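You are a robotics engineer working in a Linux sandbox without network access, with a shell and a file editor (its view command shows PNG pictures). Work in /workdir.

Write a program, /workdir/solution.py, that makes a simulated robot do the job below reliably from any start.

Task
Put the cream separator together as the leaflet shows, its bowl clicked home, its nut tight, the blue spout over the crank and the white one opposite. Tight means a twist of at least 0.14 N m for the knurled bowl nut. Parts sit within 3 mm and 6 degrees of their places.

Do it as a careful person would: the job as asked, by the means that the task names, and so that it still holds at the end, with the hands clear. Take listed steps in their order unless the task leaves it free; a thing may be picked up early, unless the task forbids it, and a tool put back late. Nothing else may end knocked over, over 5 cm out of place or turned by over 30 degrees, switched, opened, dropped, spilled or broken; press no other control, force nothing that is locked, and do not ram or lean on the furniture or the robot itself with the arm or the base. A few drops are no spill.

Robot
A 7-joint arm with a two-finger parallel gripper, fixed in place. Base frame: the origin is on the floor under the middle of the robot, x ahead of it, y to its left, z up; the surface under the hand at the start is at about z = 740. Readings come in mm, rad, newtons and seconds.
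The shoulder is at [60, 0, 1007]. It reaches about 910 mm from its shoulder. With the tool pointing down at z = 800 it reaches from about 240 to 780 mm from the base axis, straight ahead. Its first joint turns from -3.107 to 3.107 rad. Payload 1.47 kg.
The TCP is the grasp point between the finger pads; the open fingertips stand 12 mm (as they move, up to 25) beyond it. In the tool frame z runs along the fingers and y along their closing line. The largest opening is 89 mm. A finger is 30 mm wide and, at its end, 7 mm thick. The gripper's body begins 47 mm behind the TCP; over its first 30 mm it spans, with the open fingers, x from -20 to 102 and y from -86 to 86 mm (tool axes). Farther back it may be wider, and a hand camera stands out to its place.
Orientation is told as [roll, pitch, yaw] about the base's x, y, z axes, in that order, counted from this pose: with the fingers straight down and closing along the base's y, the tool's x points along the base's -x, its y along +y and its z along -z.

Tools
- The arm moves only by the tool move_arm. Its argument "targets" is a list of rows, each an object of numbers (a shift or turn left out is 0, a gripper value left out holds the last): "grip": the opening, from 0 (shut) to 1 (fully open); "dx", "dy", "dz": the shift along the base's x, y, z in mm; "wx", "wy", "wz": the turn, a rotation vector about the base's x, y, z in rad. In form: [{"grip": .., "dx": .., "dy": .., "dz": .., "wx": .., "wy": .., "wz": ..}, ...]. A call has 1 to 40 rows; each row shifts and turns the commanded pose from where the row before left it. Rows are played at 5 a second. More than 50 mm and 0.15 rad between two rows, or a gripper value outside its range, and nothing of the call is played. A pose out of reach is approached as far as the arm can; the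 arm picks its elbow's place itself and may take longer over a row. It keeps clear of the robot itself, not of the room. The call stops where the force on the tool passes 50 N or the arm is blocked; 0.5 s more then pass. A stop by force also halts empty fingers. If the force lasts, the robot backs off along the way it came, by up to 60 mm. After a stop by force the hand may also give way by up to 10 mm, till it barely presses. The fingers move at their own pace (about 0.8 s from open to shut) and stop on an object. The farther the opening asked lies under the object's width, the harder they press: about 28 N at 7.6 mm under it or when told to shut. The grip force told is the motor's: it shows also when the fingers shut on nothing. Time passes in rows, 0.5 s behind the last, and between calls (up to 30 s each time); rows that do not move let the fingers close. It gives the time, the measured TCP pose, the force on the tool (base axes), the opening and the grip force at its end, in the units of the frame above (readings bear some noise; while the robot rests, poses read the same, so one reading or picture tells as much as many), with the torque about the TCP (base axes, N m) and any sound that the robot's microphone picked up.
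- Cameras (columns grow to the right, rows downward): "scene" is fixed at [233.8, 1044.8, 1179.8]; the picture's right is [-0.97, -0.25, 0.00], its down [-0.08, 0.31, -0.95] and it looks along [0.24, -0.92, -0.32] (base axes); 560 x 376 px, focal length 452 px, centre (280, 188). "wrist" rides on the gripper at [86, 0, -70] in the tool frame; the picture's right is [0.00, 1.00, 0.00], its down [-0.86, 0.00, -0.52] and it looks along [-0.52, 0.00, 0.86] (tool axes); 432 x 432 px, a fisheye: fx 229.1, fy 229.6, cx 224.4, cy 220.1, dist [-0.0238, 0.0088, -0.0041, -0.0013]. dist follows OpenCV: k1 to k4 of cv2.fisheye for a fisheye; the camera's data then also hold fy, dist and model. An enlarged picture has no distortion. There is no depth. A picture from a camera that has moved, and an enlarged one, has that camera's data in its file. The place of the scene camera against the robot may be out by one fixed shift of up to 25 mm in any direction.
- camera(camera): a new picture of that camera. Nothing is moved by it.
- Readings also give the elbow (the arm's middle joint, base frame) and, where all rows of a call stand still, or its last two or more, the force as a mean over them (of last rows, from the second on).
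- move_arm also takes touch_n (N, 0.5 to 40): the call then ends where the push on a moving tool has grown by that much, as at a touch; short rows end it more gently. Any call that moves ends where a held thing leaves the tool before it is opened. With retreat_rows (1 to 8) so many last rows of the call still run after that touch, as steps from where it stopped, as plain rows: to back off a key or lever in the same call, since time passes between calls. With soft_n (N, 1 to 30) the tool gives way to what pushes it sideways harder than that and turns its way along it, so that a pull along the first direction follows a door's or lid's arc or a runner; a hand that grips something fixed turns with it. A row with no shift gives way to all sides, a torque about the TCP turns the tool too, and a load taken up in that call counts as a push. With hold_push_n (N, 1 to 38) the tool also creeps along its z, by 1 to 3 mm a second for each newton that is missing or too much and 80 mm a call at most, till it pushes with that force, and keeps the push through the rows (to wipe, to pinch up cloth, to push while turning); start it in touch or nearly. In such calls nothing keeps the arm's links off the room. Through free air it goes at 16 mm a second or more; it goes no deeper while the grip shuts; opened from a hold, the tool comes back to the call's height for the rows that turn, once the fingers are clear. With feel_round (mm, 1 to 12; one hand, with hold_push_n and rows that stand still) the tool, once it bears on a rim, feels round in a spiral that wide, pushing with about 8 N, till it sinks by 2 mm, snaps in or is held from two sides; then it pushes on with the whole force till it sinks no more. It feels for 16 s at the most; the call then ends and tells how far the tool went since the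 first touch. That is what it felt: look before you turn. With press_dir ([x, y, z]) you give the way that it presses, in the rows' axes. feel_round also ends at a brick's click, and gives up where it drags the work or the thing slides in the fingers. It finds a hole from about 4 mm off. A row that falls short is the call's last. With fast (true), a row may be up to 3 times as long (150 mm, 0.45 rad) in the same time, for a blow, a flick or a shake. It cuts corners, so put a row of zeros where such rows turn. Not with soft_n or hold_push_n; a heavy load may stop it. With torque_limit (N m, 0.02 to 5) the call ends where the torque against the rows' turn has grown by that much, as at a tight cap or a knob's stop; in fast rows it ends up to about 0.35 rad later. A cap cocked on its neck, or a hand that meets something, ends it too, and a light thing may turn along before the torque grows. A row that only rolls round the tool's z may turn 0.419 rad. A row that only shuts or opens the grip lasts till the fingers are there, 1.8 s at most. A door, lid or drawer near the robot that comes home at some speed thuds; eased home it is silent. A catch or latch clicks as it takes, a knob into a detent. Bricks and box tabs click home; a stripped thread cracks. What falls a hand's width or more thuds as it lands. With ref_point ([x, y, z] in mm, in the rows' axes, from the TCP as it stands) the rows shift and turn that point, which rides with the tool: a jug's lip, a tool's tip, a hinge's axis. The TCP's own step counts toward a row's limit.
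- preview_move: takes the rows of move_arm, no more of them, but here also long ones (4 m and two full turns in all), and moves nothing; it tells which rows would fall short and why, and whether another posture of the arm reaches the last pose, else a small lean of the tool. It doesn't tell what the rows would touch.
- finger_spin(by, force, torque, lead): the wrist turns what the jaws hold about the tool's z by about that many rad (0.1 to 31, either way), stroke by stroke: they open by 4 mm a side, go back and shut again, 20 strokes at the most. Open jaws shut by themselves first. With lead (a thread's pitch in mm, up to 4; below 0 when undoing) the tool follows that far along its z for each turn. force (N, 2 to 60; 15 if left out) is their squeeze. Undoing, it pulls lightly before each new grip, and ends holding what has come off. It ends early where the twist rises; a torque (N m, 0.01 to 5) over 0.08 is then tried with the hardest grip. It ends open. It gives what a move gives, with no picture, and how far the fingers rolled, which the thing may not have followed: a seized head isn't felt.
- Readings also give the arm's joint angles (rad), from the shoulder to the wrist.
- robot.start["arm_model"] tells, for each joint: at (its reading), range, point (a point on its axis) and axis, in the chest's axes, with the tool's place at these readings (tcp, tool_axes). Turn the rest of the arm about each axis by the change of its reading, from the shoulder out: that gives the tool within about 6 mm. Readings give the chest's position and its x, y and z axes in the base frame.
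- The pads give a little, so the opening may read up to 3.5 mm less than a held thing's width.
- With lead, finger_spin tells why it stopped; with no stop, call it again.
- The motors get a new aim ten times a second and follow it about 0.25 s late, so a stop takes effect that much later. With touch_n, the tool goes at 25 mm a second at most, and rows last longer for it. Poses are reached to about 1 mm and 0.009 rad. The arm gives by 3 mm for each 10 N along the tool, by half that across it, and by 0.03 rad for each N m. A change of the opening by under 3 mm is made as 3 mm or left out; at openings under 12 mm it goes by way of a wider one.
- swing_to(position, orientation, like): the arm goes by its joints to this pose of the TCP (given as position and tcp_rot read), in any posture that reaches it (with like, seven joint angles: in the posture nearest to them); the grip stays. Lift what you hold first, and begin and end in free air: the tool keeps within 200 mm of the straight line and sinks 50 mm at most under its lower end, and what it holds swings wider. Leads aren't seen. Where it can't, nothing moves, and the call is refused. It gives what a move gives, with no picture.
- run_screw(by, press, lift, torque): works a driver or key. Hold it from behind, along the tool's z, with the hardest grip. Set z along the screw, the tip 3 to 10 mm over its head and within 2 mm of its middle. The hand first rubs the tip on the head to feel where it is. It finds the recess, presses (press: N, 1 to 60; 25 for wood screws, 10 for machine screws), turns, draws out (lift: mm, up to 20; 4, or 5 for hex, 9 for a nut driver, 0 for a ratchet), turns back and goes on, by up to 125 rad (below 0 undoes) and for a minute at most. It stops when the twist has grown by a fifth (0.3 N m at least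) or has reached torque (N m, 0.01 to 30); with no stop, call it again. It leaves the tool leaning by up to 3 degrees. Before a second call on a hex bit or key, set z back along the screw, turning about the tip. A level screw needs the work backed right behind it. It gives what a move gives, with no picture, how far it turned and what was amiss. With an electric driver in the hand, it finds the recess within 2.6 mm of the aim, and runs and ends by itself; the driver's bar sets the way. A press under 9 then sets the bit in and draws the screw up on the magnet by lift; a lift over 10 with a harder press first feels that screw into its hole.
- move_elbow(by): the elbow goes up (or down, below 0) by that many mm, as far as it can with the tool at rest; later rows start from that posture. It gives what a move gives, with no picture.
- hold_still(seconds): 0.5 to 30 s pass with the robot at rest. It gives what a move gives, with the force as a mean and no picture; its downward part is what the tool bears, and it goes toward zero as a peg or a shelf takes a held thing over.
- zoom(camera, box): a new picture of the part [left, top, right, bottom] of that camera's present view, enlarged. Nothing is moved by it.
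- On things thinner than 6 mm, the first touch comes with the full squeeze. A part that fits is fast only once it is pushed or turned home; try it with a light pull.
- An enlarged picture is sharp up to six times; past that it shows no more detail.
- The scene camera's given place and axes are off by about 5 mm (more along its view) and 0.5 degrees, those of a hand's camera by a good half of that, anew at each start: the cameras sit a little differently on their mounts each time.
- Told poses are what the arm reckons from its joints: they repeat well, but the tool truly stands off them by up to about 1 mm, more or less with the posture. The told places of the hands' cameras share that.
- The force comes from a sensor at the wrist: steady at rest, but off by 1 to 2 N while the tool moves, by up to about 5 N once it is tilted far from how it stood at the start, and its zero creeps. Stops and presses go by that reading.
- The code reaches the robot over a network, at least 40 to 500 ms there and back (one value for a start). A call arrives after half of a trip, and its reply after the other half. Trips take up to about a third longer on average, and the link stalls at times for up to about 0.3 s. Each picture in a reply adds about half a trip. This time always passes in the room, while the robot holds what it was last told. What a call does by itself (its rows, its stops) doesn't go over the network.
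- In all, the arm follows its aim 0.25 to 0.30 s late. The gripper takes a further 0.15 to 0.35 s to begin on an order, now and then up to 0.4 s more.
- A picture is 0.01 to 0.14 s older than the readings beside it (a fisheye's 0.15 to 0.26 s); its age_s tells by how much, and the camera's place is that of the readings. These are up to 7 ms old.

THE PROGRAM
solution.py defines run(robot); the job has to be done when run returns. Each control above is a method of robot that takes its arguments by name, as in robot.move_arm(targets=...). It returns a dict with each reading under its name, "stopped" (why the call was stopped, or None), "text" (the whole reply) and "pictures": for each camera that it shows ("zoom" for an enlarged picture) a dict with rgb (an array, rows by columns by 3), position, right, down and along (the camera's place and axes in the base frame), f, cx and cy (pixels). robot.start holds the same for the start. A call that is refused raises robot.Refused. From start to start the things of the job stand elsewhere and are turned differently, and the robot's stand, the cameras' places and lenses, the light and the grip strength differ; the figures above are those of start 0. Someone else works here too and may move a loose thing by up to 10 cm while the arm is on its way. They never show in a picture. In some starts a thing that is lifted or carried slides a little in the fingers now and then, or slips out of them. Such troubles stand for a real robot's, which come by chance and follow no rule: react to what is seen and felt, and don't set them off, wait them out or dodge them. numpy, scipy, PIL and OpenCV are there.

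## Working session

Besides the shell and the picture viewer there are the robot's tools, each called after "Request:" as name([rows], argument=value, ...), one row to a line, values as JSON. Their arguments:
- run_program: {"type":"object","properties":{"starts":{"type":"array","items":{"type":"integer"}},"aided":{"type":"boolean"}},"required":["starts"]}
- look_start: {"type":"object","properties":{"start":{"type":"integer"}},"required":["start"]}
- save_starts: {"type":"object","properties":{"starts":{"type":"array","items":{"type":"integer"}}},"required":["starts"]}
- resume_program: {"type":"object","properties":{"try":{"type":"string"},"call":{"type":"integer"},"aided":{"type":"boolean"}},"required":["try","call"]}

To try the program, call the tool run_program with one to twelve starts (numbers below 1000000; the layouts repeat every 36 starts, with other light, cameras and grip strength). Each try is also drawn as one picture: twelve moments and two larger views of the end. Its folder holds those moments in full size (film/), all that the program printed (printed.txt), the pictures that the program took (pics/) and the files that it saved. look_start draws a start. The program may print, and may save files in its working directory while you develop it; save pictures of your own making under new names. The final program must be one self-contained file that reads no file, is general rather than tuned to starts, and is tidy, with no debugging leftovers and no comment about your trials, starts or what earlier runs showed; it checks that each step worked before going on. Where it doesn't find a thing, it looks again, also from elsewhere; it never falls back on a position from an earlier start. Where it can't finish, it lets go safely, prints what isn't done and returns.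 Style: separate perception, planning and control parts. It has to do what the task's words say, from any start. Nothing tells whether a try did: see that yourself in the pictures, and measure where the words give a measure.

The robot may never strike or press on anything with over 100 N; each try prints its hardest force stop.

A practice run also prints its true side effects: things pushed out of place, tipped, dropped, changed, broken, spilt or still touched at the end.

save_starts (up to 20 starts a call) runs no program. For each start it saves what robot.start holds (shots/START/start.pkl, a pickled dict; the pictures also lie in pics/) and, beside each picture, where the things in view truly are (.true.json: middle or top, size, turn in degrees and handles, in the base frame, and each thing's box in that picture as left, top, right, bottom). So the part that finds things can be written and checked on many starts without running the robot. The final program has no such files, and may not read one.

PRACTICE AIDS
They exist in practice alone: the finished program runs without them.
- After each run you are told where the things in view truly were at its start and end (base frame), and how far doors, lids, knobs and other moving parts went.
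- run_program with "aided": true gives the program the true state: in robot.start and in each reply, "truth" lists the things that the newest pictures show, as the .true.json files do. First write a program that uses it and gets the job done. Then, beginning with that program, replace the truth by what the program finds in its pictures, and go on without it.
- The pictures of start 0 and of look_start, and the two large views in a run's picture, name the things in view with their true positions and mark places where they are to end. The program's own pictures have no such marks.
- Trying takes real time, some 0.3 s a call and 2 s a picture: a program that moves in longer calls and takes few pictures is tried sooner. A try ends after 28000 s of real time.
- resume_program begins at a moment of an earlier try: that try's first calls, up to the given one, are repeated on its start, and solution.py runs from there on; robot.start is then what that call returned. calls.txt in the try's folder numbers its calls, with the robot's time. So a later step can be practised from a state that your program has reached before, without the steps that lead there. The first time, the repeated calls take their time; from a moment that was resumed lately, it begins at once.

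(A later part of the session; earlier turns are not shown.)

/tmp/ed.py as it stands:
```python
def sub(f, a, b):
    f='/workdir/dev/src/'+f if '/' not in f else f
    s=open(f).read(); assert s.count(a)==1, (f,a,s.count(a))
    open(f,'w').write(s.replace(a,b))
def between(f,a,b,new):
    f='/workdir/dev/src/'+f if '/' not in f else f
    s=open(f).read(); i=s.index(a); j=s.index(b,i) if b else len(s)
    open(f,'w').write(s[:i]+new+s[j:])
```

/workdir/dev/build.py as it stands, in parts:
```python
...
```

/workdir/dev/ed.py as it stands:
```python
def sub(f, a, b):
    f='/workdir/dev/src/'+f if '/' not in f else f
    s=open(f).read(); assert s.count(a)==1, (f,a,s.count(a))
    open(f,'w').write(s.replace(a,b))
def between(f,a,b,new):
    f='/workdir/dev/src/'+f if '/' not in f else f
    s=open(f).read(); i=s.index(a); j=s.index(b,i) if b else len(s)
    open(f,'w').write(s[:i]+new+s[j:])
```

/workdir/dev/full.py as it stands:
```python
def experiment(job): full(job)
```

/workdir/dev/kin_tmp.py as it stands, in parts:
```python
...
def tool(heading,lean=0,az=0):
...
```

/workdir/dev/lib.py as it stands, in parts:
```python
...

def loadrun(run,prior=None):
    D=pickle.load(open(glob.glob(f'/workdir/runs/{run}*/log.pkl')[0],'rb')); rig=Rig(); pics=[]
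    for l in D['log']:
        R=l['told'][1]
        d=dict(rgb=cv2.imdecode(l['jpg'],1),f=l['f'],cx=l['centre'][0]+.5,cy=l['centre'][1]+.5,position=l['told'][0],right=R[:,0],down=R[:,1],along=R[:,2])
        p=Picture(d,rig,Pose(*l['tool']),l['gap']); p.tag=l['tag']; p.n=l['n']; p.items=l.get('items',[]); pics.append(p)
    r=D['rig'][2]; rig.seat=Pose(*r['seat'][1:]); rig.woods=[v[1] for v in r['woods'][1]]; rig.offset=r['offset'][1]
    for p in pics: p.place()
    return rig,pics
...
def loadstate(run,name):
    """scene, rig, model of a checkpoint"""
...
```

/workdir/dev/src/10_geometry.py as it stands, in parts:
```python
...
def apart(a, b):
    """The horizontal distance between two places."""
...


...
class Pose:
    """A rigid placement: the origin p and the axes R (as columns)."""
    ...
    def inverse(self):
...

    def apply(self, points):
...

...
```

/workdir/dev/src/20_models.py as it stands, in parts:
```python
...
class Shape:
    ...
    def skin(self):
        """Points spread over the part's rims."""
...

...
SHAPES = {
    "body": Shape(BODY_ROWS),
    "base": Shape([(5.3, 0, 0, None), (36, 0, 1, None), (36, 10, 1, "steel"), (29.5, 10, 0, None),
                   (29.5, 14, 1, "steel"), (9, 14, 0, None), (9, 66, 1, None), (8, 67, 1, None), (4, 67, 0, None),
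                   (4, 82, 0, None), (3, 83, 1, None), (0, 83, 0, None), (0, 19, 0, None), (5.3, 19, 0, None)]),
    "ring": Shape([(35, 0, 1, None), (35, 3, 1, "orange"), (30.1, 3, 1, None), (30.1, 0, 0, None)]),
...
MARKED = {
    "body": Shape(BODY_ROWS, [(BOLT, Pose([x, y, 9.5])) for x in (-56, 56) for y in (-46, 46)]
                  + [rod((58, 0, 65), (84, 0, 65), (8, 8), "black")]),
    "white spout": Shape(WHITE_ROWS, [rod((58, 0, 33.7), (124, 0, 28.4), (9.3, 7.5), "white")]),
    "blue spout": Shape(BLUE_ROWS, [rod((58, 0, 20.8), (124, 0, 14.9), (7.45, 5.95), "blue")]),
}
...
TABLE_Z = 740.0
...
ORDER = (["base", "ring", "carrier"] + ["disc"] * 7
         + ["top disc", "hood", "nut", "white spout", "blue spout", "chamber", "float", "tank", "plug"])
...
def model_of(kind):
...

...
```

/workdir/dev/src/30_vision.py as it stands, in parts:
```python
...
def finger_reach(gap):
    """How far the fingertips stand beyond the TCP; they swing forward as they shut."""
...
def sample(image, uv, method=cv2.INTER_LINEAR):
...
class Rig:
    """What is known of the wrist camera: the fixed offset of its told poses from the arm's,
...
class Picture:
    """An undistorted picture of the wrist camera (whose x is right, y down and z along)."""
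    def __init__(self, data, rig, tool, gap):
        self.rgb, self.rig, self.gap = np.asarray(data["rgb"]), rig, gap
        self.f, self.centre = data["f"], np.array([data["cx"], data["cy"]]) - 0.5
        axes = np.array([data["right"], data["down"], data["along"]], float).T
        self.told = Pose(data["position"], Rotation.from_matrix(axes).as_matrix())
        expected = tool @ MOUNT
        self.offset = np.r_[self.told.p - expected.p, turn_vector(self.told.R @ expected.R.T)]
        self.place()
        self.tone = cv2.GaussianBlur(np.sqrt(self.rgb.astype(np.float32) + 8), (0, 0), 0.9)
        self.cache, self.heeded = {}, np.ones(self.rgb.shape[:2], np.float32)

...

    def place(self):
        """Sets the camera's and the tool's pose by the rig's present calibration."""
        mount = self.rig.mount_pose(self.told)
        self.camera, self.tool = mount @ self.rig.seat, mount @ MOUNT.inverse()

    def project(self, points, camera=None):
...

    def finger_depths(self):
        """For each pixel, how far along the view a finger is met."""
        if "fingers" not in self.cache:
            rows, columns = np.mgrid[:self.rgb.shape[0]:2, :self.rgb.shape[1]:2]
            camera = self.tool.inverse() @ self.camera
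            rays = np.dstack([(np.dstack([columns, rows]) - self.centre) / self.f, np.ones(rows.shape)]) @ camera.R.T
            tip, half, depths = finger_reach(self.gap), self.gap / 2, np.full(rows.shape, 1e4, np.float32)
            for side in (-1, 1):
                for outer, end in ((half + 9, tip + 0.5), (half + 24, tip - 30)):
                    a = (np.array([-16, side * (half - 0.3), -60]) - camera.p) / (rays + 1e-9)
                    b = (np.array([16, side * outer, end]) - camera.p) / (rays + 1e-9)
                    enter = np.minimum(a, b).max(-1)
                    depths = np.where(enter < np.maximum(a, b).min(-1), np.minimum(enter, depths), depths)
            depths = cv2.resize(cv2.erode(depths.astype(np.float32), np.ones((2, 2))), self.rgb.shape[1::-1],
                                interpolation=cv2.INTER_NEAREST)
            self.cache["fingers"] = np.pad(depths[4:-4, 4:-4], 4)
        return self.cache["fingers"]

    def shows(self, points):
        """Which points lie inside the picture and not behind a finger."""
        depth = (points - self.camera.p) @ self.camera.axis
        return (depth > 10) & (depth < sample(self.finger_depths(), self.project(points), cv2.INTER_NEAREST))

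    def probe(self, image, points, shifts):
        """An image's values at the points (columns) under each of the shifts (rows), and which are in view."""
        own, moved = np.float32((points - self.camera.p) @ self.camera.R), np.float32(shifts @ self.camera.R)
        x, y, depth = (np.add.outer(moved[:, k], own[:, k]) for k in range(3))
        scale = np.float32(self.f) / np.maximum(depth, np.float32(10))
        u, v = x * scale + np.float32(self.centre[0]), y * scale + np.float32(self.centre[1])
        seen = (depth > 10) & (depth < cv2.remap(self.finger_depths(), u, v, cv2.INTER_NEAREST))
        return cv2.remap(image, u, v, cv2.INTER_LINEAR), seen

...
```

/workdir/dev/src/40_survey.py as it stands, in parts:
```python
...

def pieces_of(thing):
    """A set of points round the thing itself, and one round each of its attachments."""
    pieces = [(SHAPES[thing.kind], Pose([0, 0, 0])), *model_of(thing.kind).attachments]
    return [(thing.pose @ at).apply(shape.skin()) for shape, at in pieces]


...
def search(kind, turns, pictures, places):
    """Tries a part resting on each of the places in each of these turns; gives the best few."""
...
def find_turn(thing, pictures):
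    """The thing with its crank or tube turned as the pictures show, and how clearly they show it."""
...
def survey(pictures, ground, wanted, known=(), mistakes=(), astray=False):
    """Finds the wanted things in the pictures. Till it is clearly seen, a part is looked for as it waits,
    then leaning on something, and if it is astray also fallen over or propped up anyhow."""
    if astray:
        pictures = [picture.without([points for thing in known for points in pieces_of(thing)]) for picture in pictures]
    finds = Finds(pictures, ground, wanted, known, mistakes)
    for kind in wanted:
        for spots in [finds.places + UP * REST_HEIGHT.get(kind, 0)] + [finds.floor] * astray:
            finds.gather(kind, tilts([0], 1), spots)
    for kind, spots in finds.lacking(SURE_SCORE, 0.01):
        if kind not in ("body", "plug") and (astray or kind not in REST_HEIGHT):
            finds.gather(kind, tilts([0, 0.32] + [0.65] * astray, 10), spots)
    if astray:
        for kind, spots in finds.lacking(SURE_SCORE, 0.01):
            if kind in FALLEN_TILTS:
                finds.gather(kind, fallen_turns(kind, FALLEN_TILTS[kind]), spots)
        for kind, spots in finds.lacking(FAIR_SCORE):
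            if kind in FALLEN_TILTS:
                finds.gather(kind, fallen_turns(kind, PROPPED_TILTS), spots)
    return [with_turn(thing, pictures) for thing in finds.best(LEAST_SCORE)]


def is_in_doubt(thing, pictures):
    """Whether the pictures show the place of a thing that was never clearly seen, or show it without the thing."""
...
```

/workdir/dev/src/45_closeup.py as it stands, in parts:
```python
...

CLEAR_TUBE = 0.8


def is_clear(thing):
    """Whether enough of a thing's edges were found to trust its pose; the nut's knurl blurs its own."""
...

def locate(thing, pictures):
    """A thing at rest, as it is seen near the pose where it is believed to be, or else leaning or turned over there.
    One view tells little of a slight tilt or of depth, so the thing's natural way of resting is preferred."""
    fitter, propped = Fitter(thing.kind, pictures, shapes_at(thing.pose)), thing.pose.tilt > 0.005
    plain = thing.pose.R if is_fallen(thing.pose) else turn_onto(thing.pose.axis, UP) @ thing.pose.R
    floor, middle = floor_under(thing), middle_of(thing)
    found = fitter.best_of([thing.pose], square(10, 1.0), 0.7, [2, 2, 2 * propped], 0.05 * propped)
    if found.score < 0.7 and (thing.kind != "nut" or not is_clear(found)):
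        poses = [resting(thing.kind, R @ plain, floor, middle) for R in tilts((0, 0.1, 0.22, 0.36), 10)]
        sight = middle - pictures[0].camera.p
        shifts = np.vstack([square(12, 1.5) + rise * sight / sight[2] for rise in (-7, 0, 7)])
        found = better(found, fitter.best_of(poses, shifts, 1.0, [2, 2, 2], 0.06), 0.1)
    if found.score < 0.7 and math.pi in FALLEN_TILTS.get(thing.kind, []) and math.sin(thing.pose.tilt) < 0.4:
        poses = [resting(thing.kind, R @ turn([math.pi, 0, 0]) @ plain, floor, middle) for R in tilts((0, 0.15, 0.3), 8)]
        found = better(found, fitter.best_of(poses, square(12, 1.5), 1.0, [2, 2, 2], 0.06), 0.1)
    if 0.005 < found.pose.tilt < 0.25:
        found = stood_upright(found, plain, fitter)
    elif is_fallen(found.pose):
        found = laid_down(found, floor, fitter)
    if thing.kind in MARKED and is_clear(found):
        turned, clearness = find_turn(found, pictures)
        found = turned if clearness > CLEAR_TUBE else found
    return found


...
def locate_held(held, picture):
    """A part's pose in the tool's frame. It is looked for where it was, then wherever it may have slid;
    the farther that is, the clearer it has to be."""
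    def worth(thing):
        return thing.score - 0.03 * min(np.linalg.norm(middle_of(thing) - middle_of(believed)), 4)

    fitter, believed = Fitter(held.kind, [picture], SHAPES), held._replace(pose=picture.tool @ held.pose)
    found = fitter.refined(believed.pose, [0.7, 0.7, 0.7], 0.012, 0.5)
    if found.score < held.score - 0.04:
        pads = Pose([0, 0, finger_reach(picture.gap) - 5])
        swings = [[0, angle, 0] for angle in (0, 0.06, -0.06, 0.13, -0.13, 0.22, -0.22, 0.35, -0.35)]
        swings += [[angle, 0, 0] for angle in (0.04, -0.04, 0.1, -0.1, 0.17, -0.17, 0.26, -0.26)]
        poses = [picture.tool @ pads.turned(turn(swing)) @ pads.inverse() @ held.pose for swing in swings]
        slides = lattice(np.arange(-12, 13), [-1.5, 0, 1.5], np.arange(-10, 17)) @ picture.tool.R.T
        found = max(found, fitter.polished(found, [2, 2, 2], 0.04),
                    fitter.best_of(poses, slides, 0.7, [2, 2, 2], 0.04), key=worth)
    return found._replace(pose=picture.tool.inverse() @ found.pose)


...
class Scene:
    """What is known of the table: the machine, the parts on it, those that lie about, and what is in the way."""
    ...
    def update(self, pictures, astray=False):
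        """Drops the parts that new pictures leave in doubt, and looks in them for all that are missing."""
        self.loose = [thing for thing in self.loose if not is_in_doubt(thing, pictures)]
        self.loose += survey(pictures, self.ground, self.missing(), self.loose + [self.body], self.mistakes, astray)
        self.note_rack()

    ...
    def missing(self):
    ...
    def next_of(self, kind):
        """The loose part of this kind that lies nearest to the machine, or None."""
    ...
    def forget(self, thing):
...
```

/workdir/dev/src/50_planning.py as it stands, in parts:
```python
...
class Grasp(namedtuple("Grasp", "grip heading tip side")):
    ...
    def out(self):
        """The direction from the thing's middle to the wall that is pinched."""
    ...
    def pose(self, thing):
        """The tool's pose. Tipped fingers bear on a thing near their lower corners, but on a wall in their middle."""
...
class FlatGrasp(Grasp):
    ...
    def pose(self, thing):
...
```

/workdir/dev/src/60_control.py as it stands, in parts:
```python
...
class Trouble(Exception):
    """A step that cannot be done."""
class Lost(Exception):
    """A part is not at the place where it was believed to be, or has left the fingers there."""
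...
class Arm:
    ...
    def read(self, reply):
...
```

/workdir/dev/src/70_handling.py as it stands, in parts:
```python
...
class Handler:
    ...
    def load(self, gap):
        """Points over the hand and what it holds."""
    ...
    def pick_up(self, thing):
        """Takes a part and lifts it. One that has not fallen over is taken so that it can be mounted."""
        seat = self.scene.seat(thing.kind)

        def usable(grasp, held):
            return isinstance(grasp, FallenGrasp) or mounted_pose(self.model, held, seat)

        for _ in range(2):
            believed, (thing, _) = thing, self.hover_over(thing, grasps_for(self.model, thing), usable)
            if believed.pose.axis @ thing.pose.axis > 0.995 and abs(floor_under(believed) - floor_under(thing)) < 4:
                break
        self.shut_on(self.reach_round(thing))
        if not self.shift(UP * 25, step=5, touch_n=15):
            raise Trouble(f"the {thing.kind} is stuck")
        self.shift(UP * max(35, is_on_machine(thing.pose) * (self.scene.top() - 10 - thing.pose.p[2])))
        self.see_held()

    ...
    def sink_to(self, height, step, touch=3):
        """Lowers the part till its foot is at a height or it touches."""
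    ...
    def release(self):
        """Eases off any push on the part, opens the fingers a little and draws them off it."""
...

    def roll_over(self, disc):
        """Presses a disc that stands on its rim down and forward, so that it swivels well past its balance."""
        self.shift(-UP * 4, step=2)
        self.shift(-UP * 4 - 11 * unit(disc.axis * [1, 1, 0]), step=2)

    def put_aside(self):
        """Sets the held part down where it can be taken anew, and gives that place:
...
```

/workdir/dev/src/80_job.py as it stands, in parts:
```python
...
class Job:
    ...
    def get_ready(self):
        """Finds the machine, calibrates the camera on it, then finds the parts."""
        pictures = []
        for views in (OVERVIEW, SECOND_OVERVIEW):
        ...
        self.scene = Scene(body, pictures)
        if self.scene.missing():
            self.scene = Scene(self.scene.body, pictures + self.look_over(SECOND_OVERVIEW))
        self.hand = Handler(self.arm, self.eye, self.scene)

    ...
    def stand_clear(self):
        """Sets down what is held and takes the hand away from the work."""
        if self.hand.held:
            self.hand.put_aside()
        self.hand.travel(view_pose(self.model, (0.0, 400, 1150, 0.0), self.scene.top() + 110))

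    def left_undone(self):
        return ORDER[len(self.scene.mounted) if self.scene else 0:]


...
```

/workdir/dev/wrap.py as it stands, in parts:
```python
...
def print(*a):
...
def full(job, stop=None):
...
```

```bash
cd /workdir; cat > /tmp/e3.py <<'EOF'
exec(open('/workdir/dev/ed.py').read())
between('30_vision.py','''        self.cache, self.heeded = {}, np.ones(''','''    def place(self):''','''        self.cache, self.heeded, self.depths = {}, np.ones(self.rgb.shape[:2], np.float32), self.finger_depths()

    def outside(self, outlines):
        """For each pixel, 1 if it shows none of these things (each a set of points), else 0."""
        mask = np.ones(self.rgb.shape[:2], np.float32)
        for points in outlines:
            if self.shows(points).any():
                cv2.fillConvexPoly(mask, cv2.convexHull(np.int32(np.clip(self.project(points), -9999, 9999))), 0)
        return cv2.erode(mask, np.ones((9, 9)))

    def behind(self, outlines):
        """A copy in which whatever these things hide counts as out of view."""
        other = copy.copy(self)
        other.depths = self.depths * self.outside(outlines)
        return other

    def without(self, outlines):
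        """A copy in which no edge or colour of these things is heeded."""
        other = copy.copy(self)
        other.cache, other.heeded = {}, self.outside(outlines)
        return other

''')
between('30_vision.py','''    def finger_depths(self):''','''    def shows(self''','''    def finger_depths(self):
        """For each pixel, how far along the view a finger is met."""
        rows, columns = np.mgrid[:self.rgb.shape[0]:2, :self.rgb.shape[1]:2]
        camera = self.tool.inverse() @ self.camera
        rays = np.dstack([(np.dstack([columns, rows]) - self.centre) / self.f, np.ones(rows.shape)]) @ camera.R.T
        tip, half, depths = finger_reach(self.gap), self.gap / 2, np.full(rows.shape, 1e4, np.float32)
        for side in (-1, 1):
            for outer, end in ((half + 9, tip + 0.5), (half + 24, tip - 30)):
                a = (np.array([-16, side * (half - 0.3), -60]) - camera.p) / (rays + 1e-9)
                b = (np.array([16, side * outer, end]) - camera.p) / (rays + 1e-9)
                enter = np.minimum(a, b).max(-1)
                depths = np.where(enter < np.maximum(a, b).min(-1), np.minimum(enter, depths), depths)
        depths = cv2.resize(cv2.erode(depths.astype(np.float32), np.ones((2, 2))), self.rgb.shape[1::-1],
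                            interpolation=cv2.INTER_NEAREST)
        return np.pad(depths[4:-4, 4:-4], 4)

''')
sub('30_vision.py','sample(self.finger_depths(), self','sample(self.depths, self')
sub('30_vision.py','cv2.remap(self.finger_depths(), u','cv2.remap(self.depths, u')
sub('40_survey.py','''def pieces_of(thing):
    """A set of points round the thing itself, and one round each of its attachments."""
    pieces = [(SHAPES[thing.kind], Pose([0, 0, 0])), *model_of(thing.kind).attachments]
    return [(thing.pose @ at).apply(shape.skin()) for shape, at in pieces]
''','''def outlines_of(things):
    """A set of points round each of the things, and one round each of their attachments."""
    return [(thing.pose @ at).apply(shape.skin()) for thing in things
            for shape, at in [(SHAPES[thing.kind], Pose([0, 0, 0])), *model_of(thing.kind).attachments]]
''')
sub('40_survey.py','picture.without([points for thing in known for points in pieces_of(thing)])','picture.without(outlines_of(known))')
sub('45_closeup.py','''        self.loose = [thing for thing in self.loose if not is_in_doubt(thing, pictures)]
''','''        pictures = [picture.behind(outlines_of(self.mounted + [self.body])) for picture in pictures]
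        self.loose = [thing for thing in self.loose if not is_in_doubt(thing, pictures)]
''')
sub('80_job.py','''        if self.scene.missing():
            self.scene = Scene(self.scene.body, pictures''','''        if not all(map(self.scene.is_sure_of, ORDER)):
            self.scene = Scene(body, pictures''')
EOF
python3 /tmp/e3.py; grep -n "pieces_of\|finger_depths" dev/src/*.py dev/*.py; cat dev/t_astray3.py | head -50
cat > dev/t_survey2.py <<'EOF'
"""first survey on the logged overviews, against the logged result"""
import sys
exec(open('/workdir/dev/lib.py').read())
runs='072_start25 072_start22 058_start39 058_start19 062_start49 058_start43 058_start40 056_start0 058_start37 058_start38 058_start41 058_start42 062_start44 062_start45 062_start46 062_start47 062_start48 056_start14 056_start15 056_start16 058_start17 058_start18 072_start20 072_start21 072_start23 072_start24'.split()
for run in runs[int(sys.argv[1])::2]:
    old,_,model=loadstate(run,'ready'); rig,pics=loadrun(run); t=time.time()
    sc=Scene(old.body,pics[:11]); out=[]
    for th in sc.loose:
        o=[v for v in old.loose if v.kind==th.kind and apart(v.pose.p,th.pose.p)<6]
        if not o: out.append('NEW %s %s t%.0f %.2f'%(th.kind,th.pose.p.astype(int),math.degrees(th.pose.tilt),th.score))
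        elif th.score<0.27 or abs(th.score-o[0].score)>0.04: out.append('%s %.2f>%.2f'%(th.kind,o[0].score,th.score))
    print(run,dict(sc.missing()),'; '.join(out),'%.0fs'%(time.time()-t),flush=True)
EOF
(timeout 570 python3 dev/t_survey2.py 0 > /tmp/s0.txt 2>&1 &) ; timeout 570 python3 dev/t_survey2.py 1 > /tmp/s1.txt 2>&1; sleep 5; cat /tmp/s0.txt /tmp/s1.txt
```

```text
dev/src/30_vision.py:50:        self.cache, self.heeded, self.depths = {}, np.ones(self.rgb.shape[:2], np.float32), self.finger_depths()
dev/src/30_vision.py:90:    def finger_depths(self):
"""draw the best candidates of astray surveys"""
exec(open('/workdir/dev/lib.py').read())
import sys,re
_choose=choose; LAST=[]
def choose(c,w,k,least):
    LAST[:]=[t for t in c if not any(overlap(t,o) for o in k)]; return _choose(c,w,k,least)
ims=[]; OUT=[]
def crop(p,t,text):
    im=draw(p,[(SHAPES[t.kind],t.pose)]); u,v=p.project(middle_of(t)); s=p.scale(middle_of(t))*60
    M=np.array([[100/s,0,100-u*100/s],[0,100/s,100-v*100/s]]); im=cv2.warpAffine(im,M,(200,200))
    cv2.putText(im,text,(2,12),cv2.FONT_HERSHEY_SIMPLEX,0.4,(255,255,0),1,cv2.LINE_AA); return im
def surface(shape):
    start,along=shape.profile[:-1],np.diff(shape.profile,axis=0)
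    area=np.cumsum(np.r_[0,np.linalg.norm(along,axis=1)*(start[:,0]+along[:,0]/2)])
    at=np.linspace(0,area[-1],200); r,z=(np.interp(at,area,shape.profile[:,k]) for k in (0,1)); a=2.4*np.arange(200)
    return np.c_[r*np.cos(a),r*np.sin(a),z]
def fills(t,P):
    pts=t.pose.apply(surface(SHAPES[t.kind])); n=w=c=0
    for p in P:
        seen=p.shows(pts); uv=p.project(pts[seen]); n+=seen.sum()
        if seen.any():
            w+=sample(p.colour('wood'),uv).sum(); c+=np.max([sample(p.colour(k),uv) for k in set(filter(None,SHAPES[t.kind].colours))],axis=0).sum()
    return 1-w/max(n,1),c/max(n,1)
for arg in sys.argv[1:]:
    run,_,base=arg.partition('@'); rig,pics=loadrun(run); ck=None; cur=[]; kind=None; seenk=Counter()
    if base: brun,ck=base.split(':'); 
    src=brun if base else run
    for l in open(glob.glob(f'/workdir/runs/{run}*/trace.txt')[0]):
        if l.startswith('== checkpoint'): ck=l.split()[2]; src=run
        m=re.search(r'picture (\d+)$',l.strip())
        if m: cur.append(int(m[1]))
        elif l.startswith('! LOST'): kind=l[7:l.index('[')].strip(); cur=[]
        elif l[:4] in('SEE ','HELD','ON ','! OF','! SL','GRAS'): cur=[]
        elif l.startswith('SURVEY') and ck and kind and kind in l:
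            seenk[kind]+=1
            if seenk[kind]>6: continue
            scene,_,_=loadstate(src,ck); scene.forget(scene.next_of(kind))
            if kind=='ring': scene.stand=None
            P=[pics[i] for i in cur]
            f=survey(P,scene.ground,Counter([kind]),scene.loose+[scene.body]+scene.mounted,[],True)
            top=[]
            for t in sorted(LAST,key=lambda t:-t.score):
                if all(apart(middle_of(t),middle_of(o))>25 for o in top) and len(top)<2: top.append(t)
            for t in top:
                _,share=fit(STANDING[kind],t.pose,P,[1,1,1,.02,.02,0])
                e,c,n=match(STANDING[kind],t.pose,np.zeros((1,3)),P,1.0)
                print(run,len(cur),kind,(t.pose.p-[0,0,740]).astype(int),'t%.0f score %.2f share %.2f edge %.2f col %.2f n %.1f'%(t.pose.tilt*57.3,t.score,share,e[0],c[0],n[0]),'notwood %.2f own %.2f'%fills(t,P),flush=True)
                for p in [p for p in P if p.shows(middle_of(t)[None])[0]][:2]: ims.append(crop(p,t,'%s %.2f %.2f'%(kind,t.score,share)))
tile(ims,'/tmp/m.png',8)
072_start25 {} blue spout 0.40>0.51; disc 0.25>0.25; NEW carrier [515 -21 740] t0 0.18 22s
058_start39 {} plug 0.16>0.27 23s
062_start49 {} carrier 0.22>0.23 23s
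058_start40 {} plug 0.24>0.38 26s
058_start37 {} plug 0.28>0.38 23s
058_start41 {} plug 0.27>0.46 21s
062_start44 {} carrier 0.26>0.26 22s
072_start22 {} NEW nut [280 454 740] t0 0.49; base 0.38>0.44; plug 0.42>0.37; hood 0.35>0.27 31s
058_start19 {} plug 0.23>0.32; carrier 0.21>0.21 23s
058_start43 {} plug 0.23>0.40 24s
056_start0 {} plug 0.26>0.44 40s
058_start38 {} plug 0.32>0.43 23s
058_start42 {} plug 0.31>0.41; carrier 0.26>0.26 22s
062_start45 {}  23s
```

```bash
cd /workdir; python3 - <<'EOF'
s=open('/workdir/dev/lib.py').read()
s=s.replace("def loadrun(run,prior=None):","def loadrun(run,upto=None):").replace("for l in D['log']:\n        R=l['told'][1]","for l in D['log'][:upto]:\n        R=l['told'][1]")
open('/workdir/dev/lib.py','w').write(s)
s=open('/workdir/dev/t_survey2.py').read()
s=s.replace("loadrun(run)","loadrun(run,11)").replace("runs[int(sys.argv[1])::2]","runs[14+int(sys.argv[1])::2]")
open('/workdir/dev/t_survey2.py','w').write(s)
EOF
cat > /tmp/tt.py <<'EOF'
exec(open('/workdir/dev/lib.py').read())
t=time.time(); rig,pics=loadrun('072_start25',30); print(time.time()-t,[p.rgb.shape for p in pics[::5]])
t=time.time(); pics[0].finger_depths(); print(time.time()-t)
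EOF
python3 /tmp/tt.py; ps aux --sort=-%cpu | head -5; cat dev/t_astray2.py
(timeout 400 python3 dev/t_survey2.py 0 > /tmp/s0.txt 2>&1 &) ; timeout 400 python3 dev/t_survey2.py 1 > /tmp/s1.txt 2>&1; sleep 5; cat /tmp/s0.txt /tmp/s1.txt
```

```text
0.9650561809539795 [(432, 432, 3), (432, 432, 3), (432, 432, 3), (432, 432, 3), (432, 432, 3), (432, 432, 3)]
0.023617029190063477
USER       PID %CPU %MEM    VSZ   RSS TTY      STAT START   TIME COMMAND
root        51  0.5  0.0      0     0 ?        S    Dec25   5:34 [kswapd0]
root         1  0.3  0.3  67200 15040 ?        S<Ll Dec25   3:38 /process_api --firecracker-init --addr 0.0.0.0:2024 --max-ws-buffer-size 32768 --block-local-connections --log-vsock-port 5002 --control-vsock-port 5001 --listen-vsock-port 2024 --tcp-readiness-only --auth-required
root     14896  0.0  0.0      0     0 ?        I    13:22   0:01 [kworker/0:1-events]
"""redo all astray surveys of some runs; prints the best candidates"""
exec(open('/workdir/dev/lib.py').read())
import sys,re
_choose=choose; LAST=[]
def choose(c,w,k,least):
    LAST[:]=[t for t in c if not any(overlap(t,o) for o in k)]; return _choose(c,w,k,least)
for arg in sys.argv[1:]:
    run,_,base=arg.partition('@'); rig,pics=loadrun(run); ck=None; cur=[]; kind=None; seenk=Counter()
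    if base: brun,ck=base.split(':'); 
    src=brun if base else run
    for l in open(glob.glob(f'/workdir/runs/{run}*/trace.txt')[0]):
        if l.startswith('== checkpoint'): ck=l.split()[2]; src=run
        m=re.search(r'picture (\d+)$',l.strip())
        if m: cur.append(int(m[1]))
        elif l.startswith('! LOST'): kind=l[7:l.index('[')].strip(); cur=[]
        elif l[:4] in('SEE ','HELD','ON ','! OF','! SL','GRAS'): cur=[]
        elif l.startswith('SURVEY') and ck and kind and kind in l:
            seenk[kind]+=1
            if seenk[kind]>4: continue
            scene,_,_=loadstate(src,ck); scene.forget(scene.next_of(kind))
            if kind=='ring': scene.stand=None
            t0=time.time(); f=survey([pics[i] for i in cur],scene.ground,Counter([kind]),scene.loose+[scene.body]+scene.mounted,[],True)
            top=[]
            for t in sorted(LAST,key=lambda t:-t.score):
                if all(apart(middle_of(t),middle_of(o))>25 for o in top) and len(top)<3: top.append(t)
            print(run,len(cur),'pics %.0fs'%(time.time()-t0),'WAS',l[l.rindex(kind+' ['):].strip()[:45] if kind+' [' in l else '-','NOW','; '.join('%s t%.0f %.2f'%((t.pose.p-[0,0,740]).astype(int),t.pose.tilt*57.3,t.score) for t in top),flush=True)
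062_start46 {}  18s
062_start48 {}  24s
056_start15 {} plug 0.25>0.40 17s
058_start17 {} plug 0.27>0.39 25s
072_start20 {}  18s
062_start47 {}  18s
056_start14 {} plug 0.28>0.40 17s
056_start16 {} plug 0.28>0.43 18s
058_start18 {} plug 0.33>0.47 17s
072_start21 {} carrier 0.27>0.27 24s
072_start24 {}  17s
```

```bash
cd /workdir; cat /tmp/s0.txt | tail -1; cat > dev/t_astray4.py <<'EOF'
"""redo the astray surveys of some runs with and without the machine's shadow"""
exec(open('/workdir/dev/lib.py').read())
import sys,re
def loadsome(run,idx):
    D=pickle.load(open(glob.glob(f'/workdir/runs/{run}*/log.pkl')[0],'rb')); rig=Rig(); pics=[]
    r=D['rig'][2]; rig.seat=Pose(*r['seat'][1:]); rig.woods=[v[1] for v in r['woods'][1]]; rig.offset=r['offset'][1]
    for i in idx:
        l=D['log'][i]; R=l['told'][1]
        d=dict(rgb=cv2.imdecode(l['jpg'],1),f=l['f'],cx=l['centre'][0]+.5,cy=l['centre'][1]+.5,position=l['told'][0],right=R[:,0],down=R[:,1],along=R[:,2])
        pics.append(Picture(d,rig,Pose(*l['tool']),l['gap']))
    return pics
for run in sys.argv[1:]:
    ck=None; cur=[]; kind=None; seenk=Counter()
    for l in open(glob.glob(f'/workdir/runs/{run}*/trace.txt')[0]):
        if l.startswith('== checkpoint'): ck=l.split()[2]
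        m=re.search(r'picture (\d+)$',l.strip())
        if m: cur.append(int(m[1]))
        elif l.startswith('! LOST'): kind=l[7:l.index('[')].strip(); cur=[]
        elif l[:4] in('SEE ','HELD','ON ','! OF','! SL','GRAS'): cur=[]
        elif l.startswith('SURVEY') and ck and kind and kind in l:
            seenk[kind]+=1
            if seenk[kind]>2 or len(cur)>4: continue
            scene,_,_=loadstate(run,ck); scene.forget(scene.next_of(kind))
            if kind=='ring': scene.stand=None
            before=list(scene.loose); scene.update(loadsome(run,cur),True); new=[t for t in scene.loose if not any(t is o for o in before)]
            print(run,len(cur),'WAS',l[l.index('->'):].strip()[:90],'NOW','; '.join('%s %s t%.0f %.2f'%(t.kind,np.round(t.pose.p-[0,0,740]).astype(int),t.pose.tilt*57.3,t.score) for t in new),flush=True)
EOF
(timeout 560 python3 dev/t_astray4.py 067_start50 067_start51 067_start52 067_start53 071_start72 071_start73 072_start20 072_start21 > /tmp/s0.txt 2>&1 &) ; timeout 560 python3 dev/t_astray4.py 067_start54 067_start55 071_start74 071_start75 072_start23 072_start24 072_start25 062_start49 > /tmp/s1.txt 2>&1; sleep 20; cat /tmp/s0.txt /tmp/s1.txt
```

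```text
072_start23 {}  18s
067_start50 2 WAS -> ring [473 295   0] t0 0.59 NOW ring [473 295   0] t0 0.58
067_start50 2 WAS -> ring [473 296   0] t0 0.41 NOW ring [473 296   0] t0 0.59
067_start51 2 WAS -> carrier [545 114   0] t0 0.32 NOW carrier [545 114   0] t0 0.32
067_start51 2 WAS -> disc [578 167   9] t20 0.37 NOW disc [578 167   9] t20 0.37
067_start51 2 WAS -> disc [578 168  12] t42 0.30 NOW disc [578 168  12] t42 0.30
067_start51 2 WAS -> NOW nut [631  35  16] t91 0.16
067_start52 2 WAS -> disc [469 239   0] t0 0.42 NOW disc [469 239   0] t0 0.42
067_start52 2 WAS -> disc [ 578 -299    0] t0 0.38 NOW disc [ 578 -299    0] t0 0.38
067_start52 2 WAS -> NOW top disc [501 136  29] t95 0.21
067_start53 2 WAS -> base [445 113   0] t0 0.45 NOW base [445 113   0] t0 0.45
067_start53 2 WAS -> top disc [637 184  25] t0 0.50 NOW top disc [637 184  25] t0 0.50
067_start53 2 WAS -> nut [439 283   0] t0 0.51 NOW nut [439 283   0] t0 0.51
067_start53 2 WAS -> white spout [ 462 -175    0] t0 0.65 NOW white spout [ 462 -175    0] t0 0.65
067_start53 2 WAS -> float [800 138   0] t0 0.59 NOW float [800 138   0] t0 0.59
071_start72 2 WAS -> top disc [539 200  12] t0 0.51 NOW top disc [539 200  12] t0 0.51
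071_start72 2 WAS -> white spout [ 351 -269    0] t0 0.63 NOW white spout [ 351 -269    0] t0 0.63
071_start72 2 WAS -> plug [537 194  16] t86 0.32 NOW plug [537 194  16] t86 0.32
071_start72 2 WAS -> plug [ 469 -402    3] t83 0.40 NOW plug [ 469 -402    3] t83 0.40
071_start73 2 WAS -> top disc [519 161  26] t34 0.50 NOW top disc [519 161  26] t34 0.50
071_start73 2 WAS -> top disc [519 161  26] t34 0.35 NOW top disc [519 161  26] t34 0.50
072_start21 2 WAS -> hood [342   1   0] t0 0.38 NOW hood [342   1   0] t0 0.38
067_start54 2 WAS -> disc [444 136  12] t0 0.38 NOW disc [444 136  12] t0 0.38
067_start54 2 WAS -> disc [294 432   0] t0 0.37 NOW disc [294 432   0] t0 0.37
067_start54 2 WAS -> hood [544 546   0] t0 0.39 NOW hood [544 546   0] t0 0.38
067_start54 2 WAS -> chamber [ 586 -205    0] t0 0.38 NOW chamber [ 586 -205    0] t0 0.38
067_start55 2 WAS -> base [408 109   0] t0 0.47 NOW base [408 109   0] t0 0.47
067_start55 2 WAS -> hood [436 429   0] t0 0.38 NOW hood [436 429   0] t0 0.38
067_start55 2 WAS -> nut [659 531   0] t0 0.56 NOW nut [659 531   0] t0 0.56
067_start55 2 WAS -> plug [618 132   2] t81 0.38 NOW plug [620 132   2] t81 0.30
067_start55 2 WAS -> plug [619 133   2] t82 0.23 NOW plug [620 131   7] t87 0.35
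071_start74 2 WAS -> top disc [635  59   9] t18 0.35 NOW top disc [635  59   9] t18 0.46
071_start74 2 WAS -> white spout [ 491 -123    0] t0 0.61 NOW white spout [ 491 -123    0] t0 0.61
071_start74 2 WAS -> blue spout [ 402 -465    0] t0 0.60 NOW blue spout [ 402 -465    0] t0 0.60
071_start74 2 WAS -> plug [462 160   1] t78 0.26 NOW plug [462 160   1] t79 0.26
071_start74 2 WAS -> plug [ 517 -319    0] t82 0.35 NOW plug [ 517 -319    0] t82 0.35
071_start75 2 WAS -> top disc [613  73  12] t0 0.55 NOW top disc [613  73  12] t0 0.54
071_start75 2 WAS -> NOW 
072_start23 2 WAS -> blue spout [ 526 -430    0] t0 0.61 NOW blue spout [ 526 -429    0] t0 0.61
072_start24 2 WAS -> nut [572 597   0] t0 0.52 NOW nut [572 597   0] t0 0.52
072_start25 2 WAS -> carrier [490 746  44] t149 0.21 NOW carrier [490 746  44] t150 0.22
062_start49 2 WAS -> base [319   6   0] t0 0.42; carrier [ 559 -123    8] t16 0.29 NOW base [319   6   0] t0 0.42; carrier [ 559 -123    8] t16 0.29
062_start49 2 WAS -> disc [479 175  25] t0 0.43 NOW disc [479 175  25] t0 0.43
062_start49 2 WAS -> hood [315 342   0] t0 0.39 NOW hood [315 342   0] t0 0.39
062_start49 2 WAS -> white spout [ 432 -251    0] t0 0.58 NOW white spout [ 432 -251    0] t0 0.58
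062_start49 2 WAS -> white spout [ 458 -271    0] t0 0.64 NOW white spout [ 458 -271    0] t0 0.64
062_start49 2 WAS -> tank [ 614 -535    0] t0 0.47 NOW tank [ 614 -535    0] t0 0.46
062_start49 2 WAS -> plug [498  42   1] t83 0.37 NOW plug [496  35   1] t82 0.29
062_start49 2 WAS -> plug [497  43   0] t82 0.27 NOW plug [496  40   0] t81 0.33
```

```bash
cd /workdir; grep -n "SURVEY {'nut\|LOST nut\|SEE nut" runs/067_start51/trace.txt | cut -c1-200; grep -n "SURVEY {'top\|LOST top\|SEE top" runs/067_start52/trace.txt | cut -c1-200;  grep -n "SURVEY {'plug\|LOST plug\|SEE plug" runs/062_start49/trace.txt runs/067_start55/trace.txt | cut -c1-200
```

```text
799:SEE nut [424.16 355.26 740.  ] tilt 0.0 yaw 0.0 moved [0.16 0.26 0.  ] share 0.58
803:SEE nut [423.49 354.68 740.  ] tilt 0.0 yaw 0.0 moved [-0.67 -0.57  0.  ] share 0.58
811:! LOST nut [ 630.4  -45.9 1010.3] ['set_on', 'lower_onto', 'bring_over', 'travel', 'check_hold'] call 626
825:SURVEY {'nut': 1} -> 
850:SURVEY {'nut': 1} -> 
882:SURVEY {'nut': 1} -> nut [ 498 -658   16] t88 0.15
884:! LOST nut [ 498.06 -657.6   755.54] ['set_on', 'pick_up', 'hover_over', 'go_over'] call 692
893:SURVEY {'nut': 1} -> 
919:SURVEY {'nut': 1} -> nut [727 -71  16] t97 0.16
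951:SURVEY {'nut': 1} -> 
643:SEE top disc [615.17 261.13 765.  ] tilt 0.0 yaw 0.0 moved [0.17 0.13 0.  ] share 0.93
647:SEE top disc [615.08 260.97 765.  ] tilt 0.0 yaw 0.0 moved [-0.08 -0.16  0.  ] share 0.86
656:! LOST top disc [ 598.2  157.4 1019.3] ['set_on', 'lower_onto', 'bring_over', 'travel', 'check_hold'] call 497
670:SURVEY {'top disc': 1} -> 
695:SURVEY {'top disc': 1} -> 
727:SURVEY {'top disc': 1} -> 
runs/062_start49/trace.txt:896:SEE plug [577.68 123.23 752.  ] tilt 0.0 yaw 0.0 moved [0.68 0.23 0.  ] share 0.93
runs/062_start49/trace.txt:900:SEE plug [577.48 123.03 752.  ] tilt 0.0 yaw 0.0 moved [-0.2 -0.2  0. ] share 0.95
runs/062_start49/trace.txt:910:! LOST plug [ 494.7   38.  1205.1] ['set_on', 'lower_onto', 'bring_over', 'travel', 'check_hold'] call 676
runs/062_start49/trace.txt:924:SURVEY {'plug': 1} -> plug [498  42   1] t83 0.37
runs/062_start49/trace.txt:926:! LOST plug [497.96  41.83 740.91] ['set_on', 'pick_up', 'hover_over', 'go_over'] call 687
runs/062_start49/trace.txt:939:SURVEY {'plug': 1} -> plug [497  43   0] t82 0.27
runs/062_start49/trace.txt:941:! LOST plug [497.18  42.84 740.42] ['set_on', 'pick_up', 'hover_over', 'go_over'] call 697
runs/062_start49/trace.txt:974:SURVEY {'plug': 1} -> plug [685 591   5] t86 0.17
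runs/062_start49/trace.txt:1006:SURVEY {'plug': 1} -> plug [583  16   7] t91 0.14
runs/062_start49/trace.txt:1008:! LOST plug [582.84  15.57 746.98] ['set_on', 'pick_up', 'hover_over', 'go_over'] call 758
runs/062_start49/trace.txt:1042:SURVEY {'plug': 1} -> 
runs/062_start49/trace.txt:1074:SURVEY {'plug': 1} -> plug [596   1   1] t83 0.14
runs/062_start49/trace.txt:1076:! LOST plug [595.82   1.17 741.22] ['set_on', 'pick_up', 'hover_over', 'go_over'] call 820
runs/062_start49/trace.txt:1110:SURVEY {'plug': 1} -> plug [348 708   7] t88 0.15
runs/062_start49/trace.txt:1142:SURVEY {'plug': 1} -> 
runs/067_start55/trace.txt:859:SEE plug [637.21 164.83 752.  ] tilt 0.0 yaw 0.0 moved [ 0.21 -0.17  0.  ] share 0.91
runs/067_start55/trace.txt:863:SEE plug [637.14 164.98 752.  ] tilt 0.0 yaw 0.0 moved [-0.07  0.15  0.  ] share 0.90
runs/067_start55/trace.txt:871:! LOST plug [ 635.2  164.3 1063. ] ['set_on', 'lower_onto', 'bring_over', 'travel', 'check_hold'] call 648
runs/067_start55/trace.txt:879:SURVEY {'plug': 1} -> plug [618 132   2] t81 0.38
runs/067_start55/trace.txt:881:! LOST plug [618.45 132.02 742.15] ['set_on', 'pick_up', 'hover_over', 'go_over'] call 655
runs/067_start55/trace.txt:886:SURVEY {'plug': 1} -> plug [619 133   2] t82 0.23
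runs/067_start55/trace.txt:888:! LOST plug [619.07 133.01 742.26] ['set_on', 'pick_up', 'hover_over', 'go_over'] call 659
runs/067_start55/trace.txt:913:SURVEY {'plug': 1} -> plug [633 141   1] t84 0.20
runs/067_start55/trace.txt:945:SURVEY {'plug': 1} -> plug [704  55   9] t91 0.16
runs/067_start55/trace.txt:947:! LOST plug [703.95  55.49 749.21] ['set_on', 'pick_up', 'hover_over', 'go_over'] call 714
runs/067_start55/trace.txt:973:SURVEY {'plug': 1} -> plug [620 130  12] t89 0.17
runs/067_start55/trace.txt:1005:SURVEY {'plug': 1} -> 
```

```bash
cd /workdir; cat > /tmp/e4.py <<'EOF'
exec(open('/workdir/dev/ed.py').read())
sub('45_closeup.py','''CLEAR_TUBE = 0.8
''','''CLEAR_TUBE, CLEAR_HELD_TUBE = 0.8, 1.1
''')
sub('45_closeup.py','''def locate(thing, pictures):
''','''def with_tube(found, pictures, least):
    """A spout turned as its tube shows, if that is clear enough; any other thing as it is."""
    turned, clearness = find_turn(found, pictures) if found.kind in MARKED and is_clear(found) else (found, 0.0)
    return turned if clearness > least else found


def locate(thing, pictures):
''')
sub('45_closeup.py','''    if thing.kind in MARKED and is_clear(found):
        turned, clearness = find_turn(found, pictures)
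        found = turned if clearness > CLEAR_TUBE else found
    return found
''','''    return with_tube(found, pictures, CLEAR_TUBE)
''')
sub('45_closeup.py','''    return found._replace(pose=picture.tool.inverse() @ found.pose)
''','''    return found._replace(pose=picture.tool.inverse() @ with_tube(found, [picture], CLEAR_HELD_TUBE).pose)
''')
sub('70_handling.py','''            raise Trouble(f"the {thing.kind} is stuck")
''','''            self.let_go()
            raise Lost(thing.pose.p)
''')
sub('70_handling.py','''    def roll_over(self, disc):
''','''    def let_go(self):
        """Sets the held part down on whatever is under it."""
        self.sink_to(TABLE_Z - 5, 5)
        self.release()

    def roll_over(self, disc):
''')
sub('80_job.py','''        if self.hand.held:
            self.hand.put_aside()
''','''        try:
            if self.hand.held:
                self.hand.put_aside()
        finally:
            if self.hand.held:
                self.hand.let_go()
''')
EOF
python3 /tmp/e4.py; sed -n '/def stand_clear/,$p' dev/src/80_job.py
```

```text
    def stand_clear(self):
        """Sets down what is held and takes the hand away from the work."""
        try:
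            if self.hand.held:
                self.hand.put_aside()
        finally:
            if self.hand.held:
                self.hand.let_go()
        self.hand.travel(view_pose(self.model, (0.0, 400, 1150, 0.0), self.scene.top() + 110))

    def left_undone(self):
        return ORDER[len(self.scene.mounted) if self.scene else 0:]


def run(robot):
    job = Job(robot)
    try:
        job.do()
    except (Trouble, Lost, robot.Refused) as trouble:
        print(f"Stopped: {trouble}. Not in place: {', '.join(job.left_undone())}.")
    else:
        print("The separator is put together.")
    if job.hand:
        try:
            job.stand_clear()
        except (Trouble, Lost, robot.Refused) as trouble:
            print(f"The hand could not be taken clear: {trouble}.")
```

```bash
cd /workdir; cat > /tmp/e5.py <<'EOF'
exec(open('/workdir/dev/ed.py').read())
sub('80_job.py','''        try:
            if self.hand.held:
                self.hand.put_aside()
        finally:
            if self.hand.held:
                self.hand.let_go()
''','''        if self.hand.held:
            try:
                self.hand.put_aside()
            except Trouble:
                self.hand.let_go()
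''')
EOF
python3 /tmp/e5.py; python3 dev/build.py dev dev/full.py
```

```text
(no output)
```

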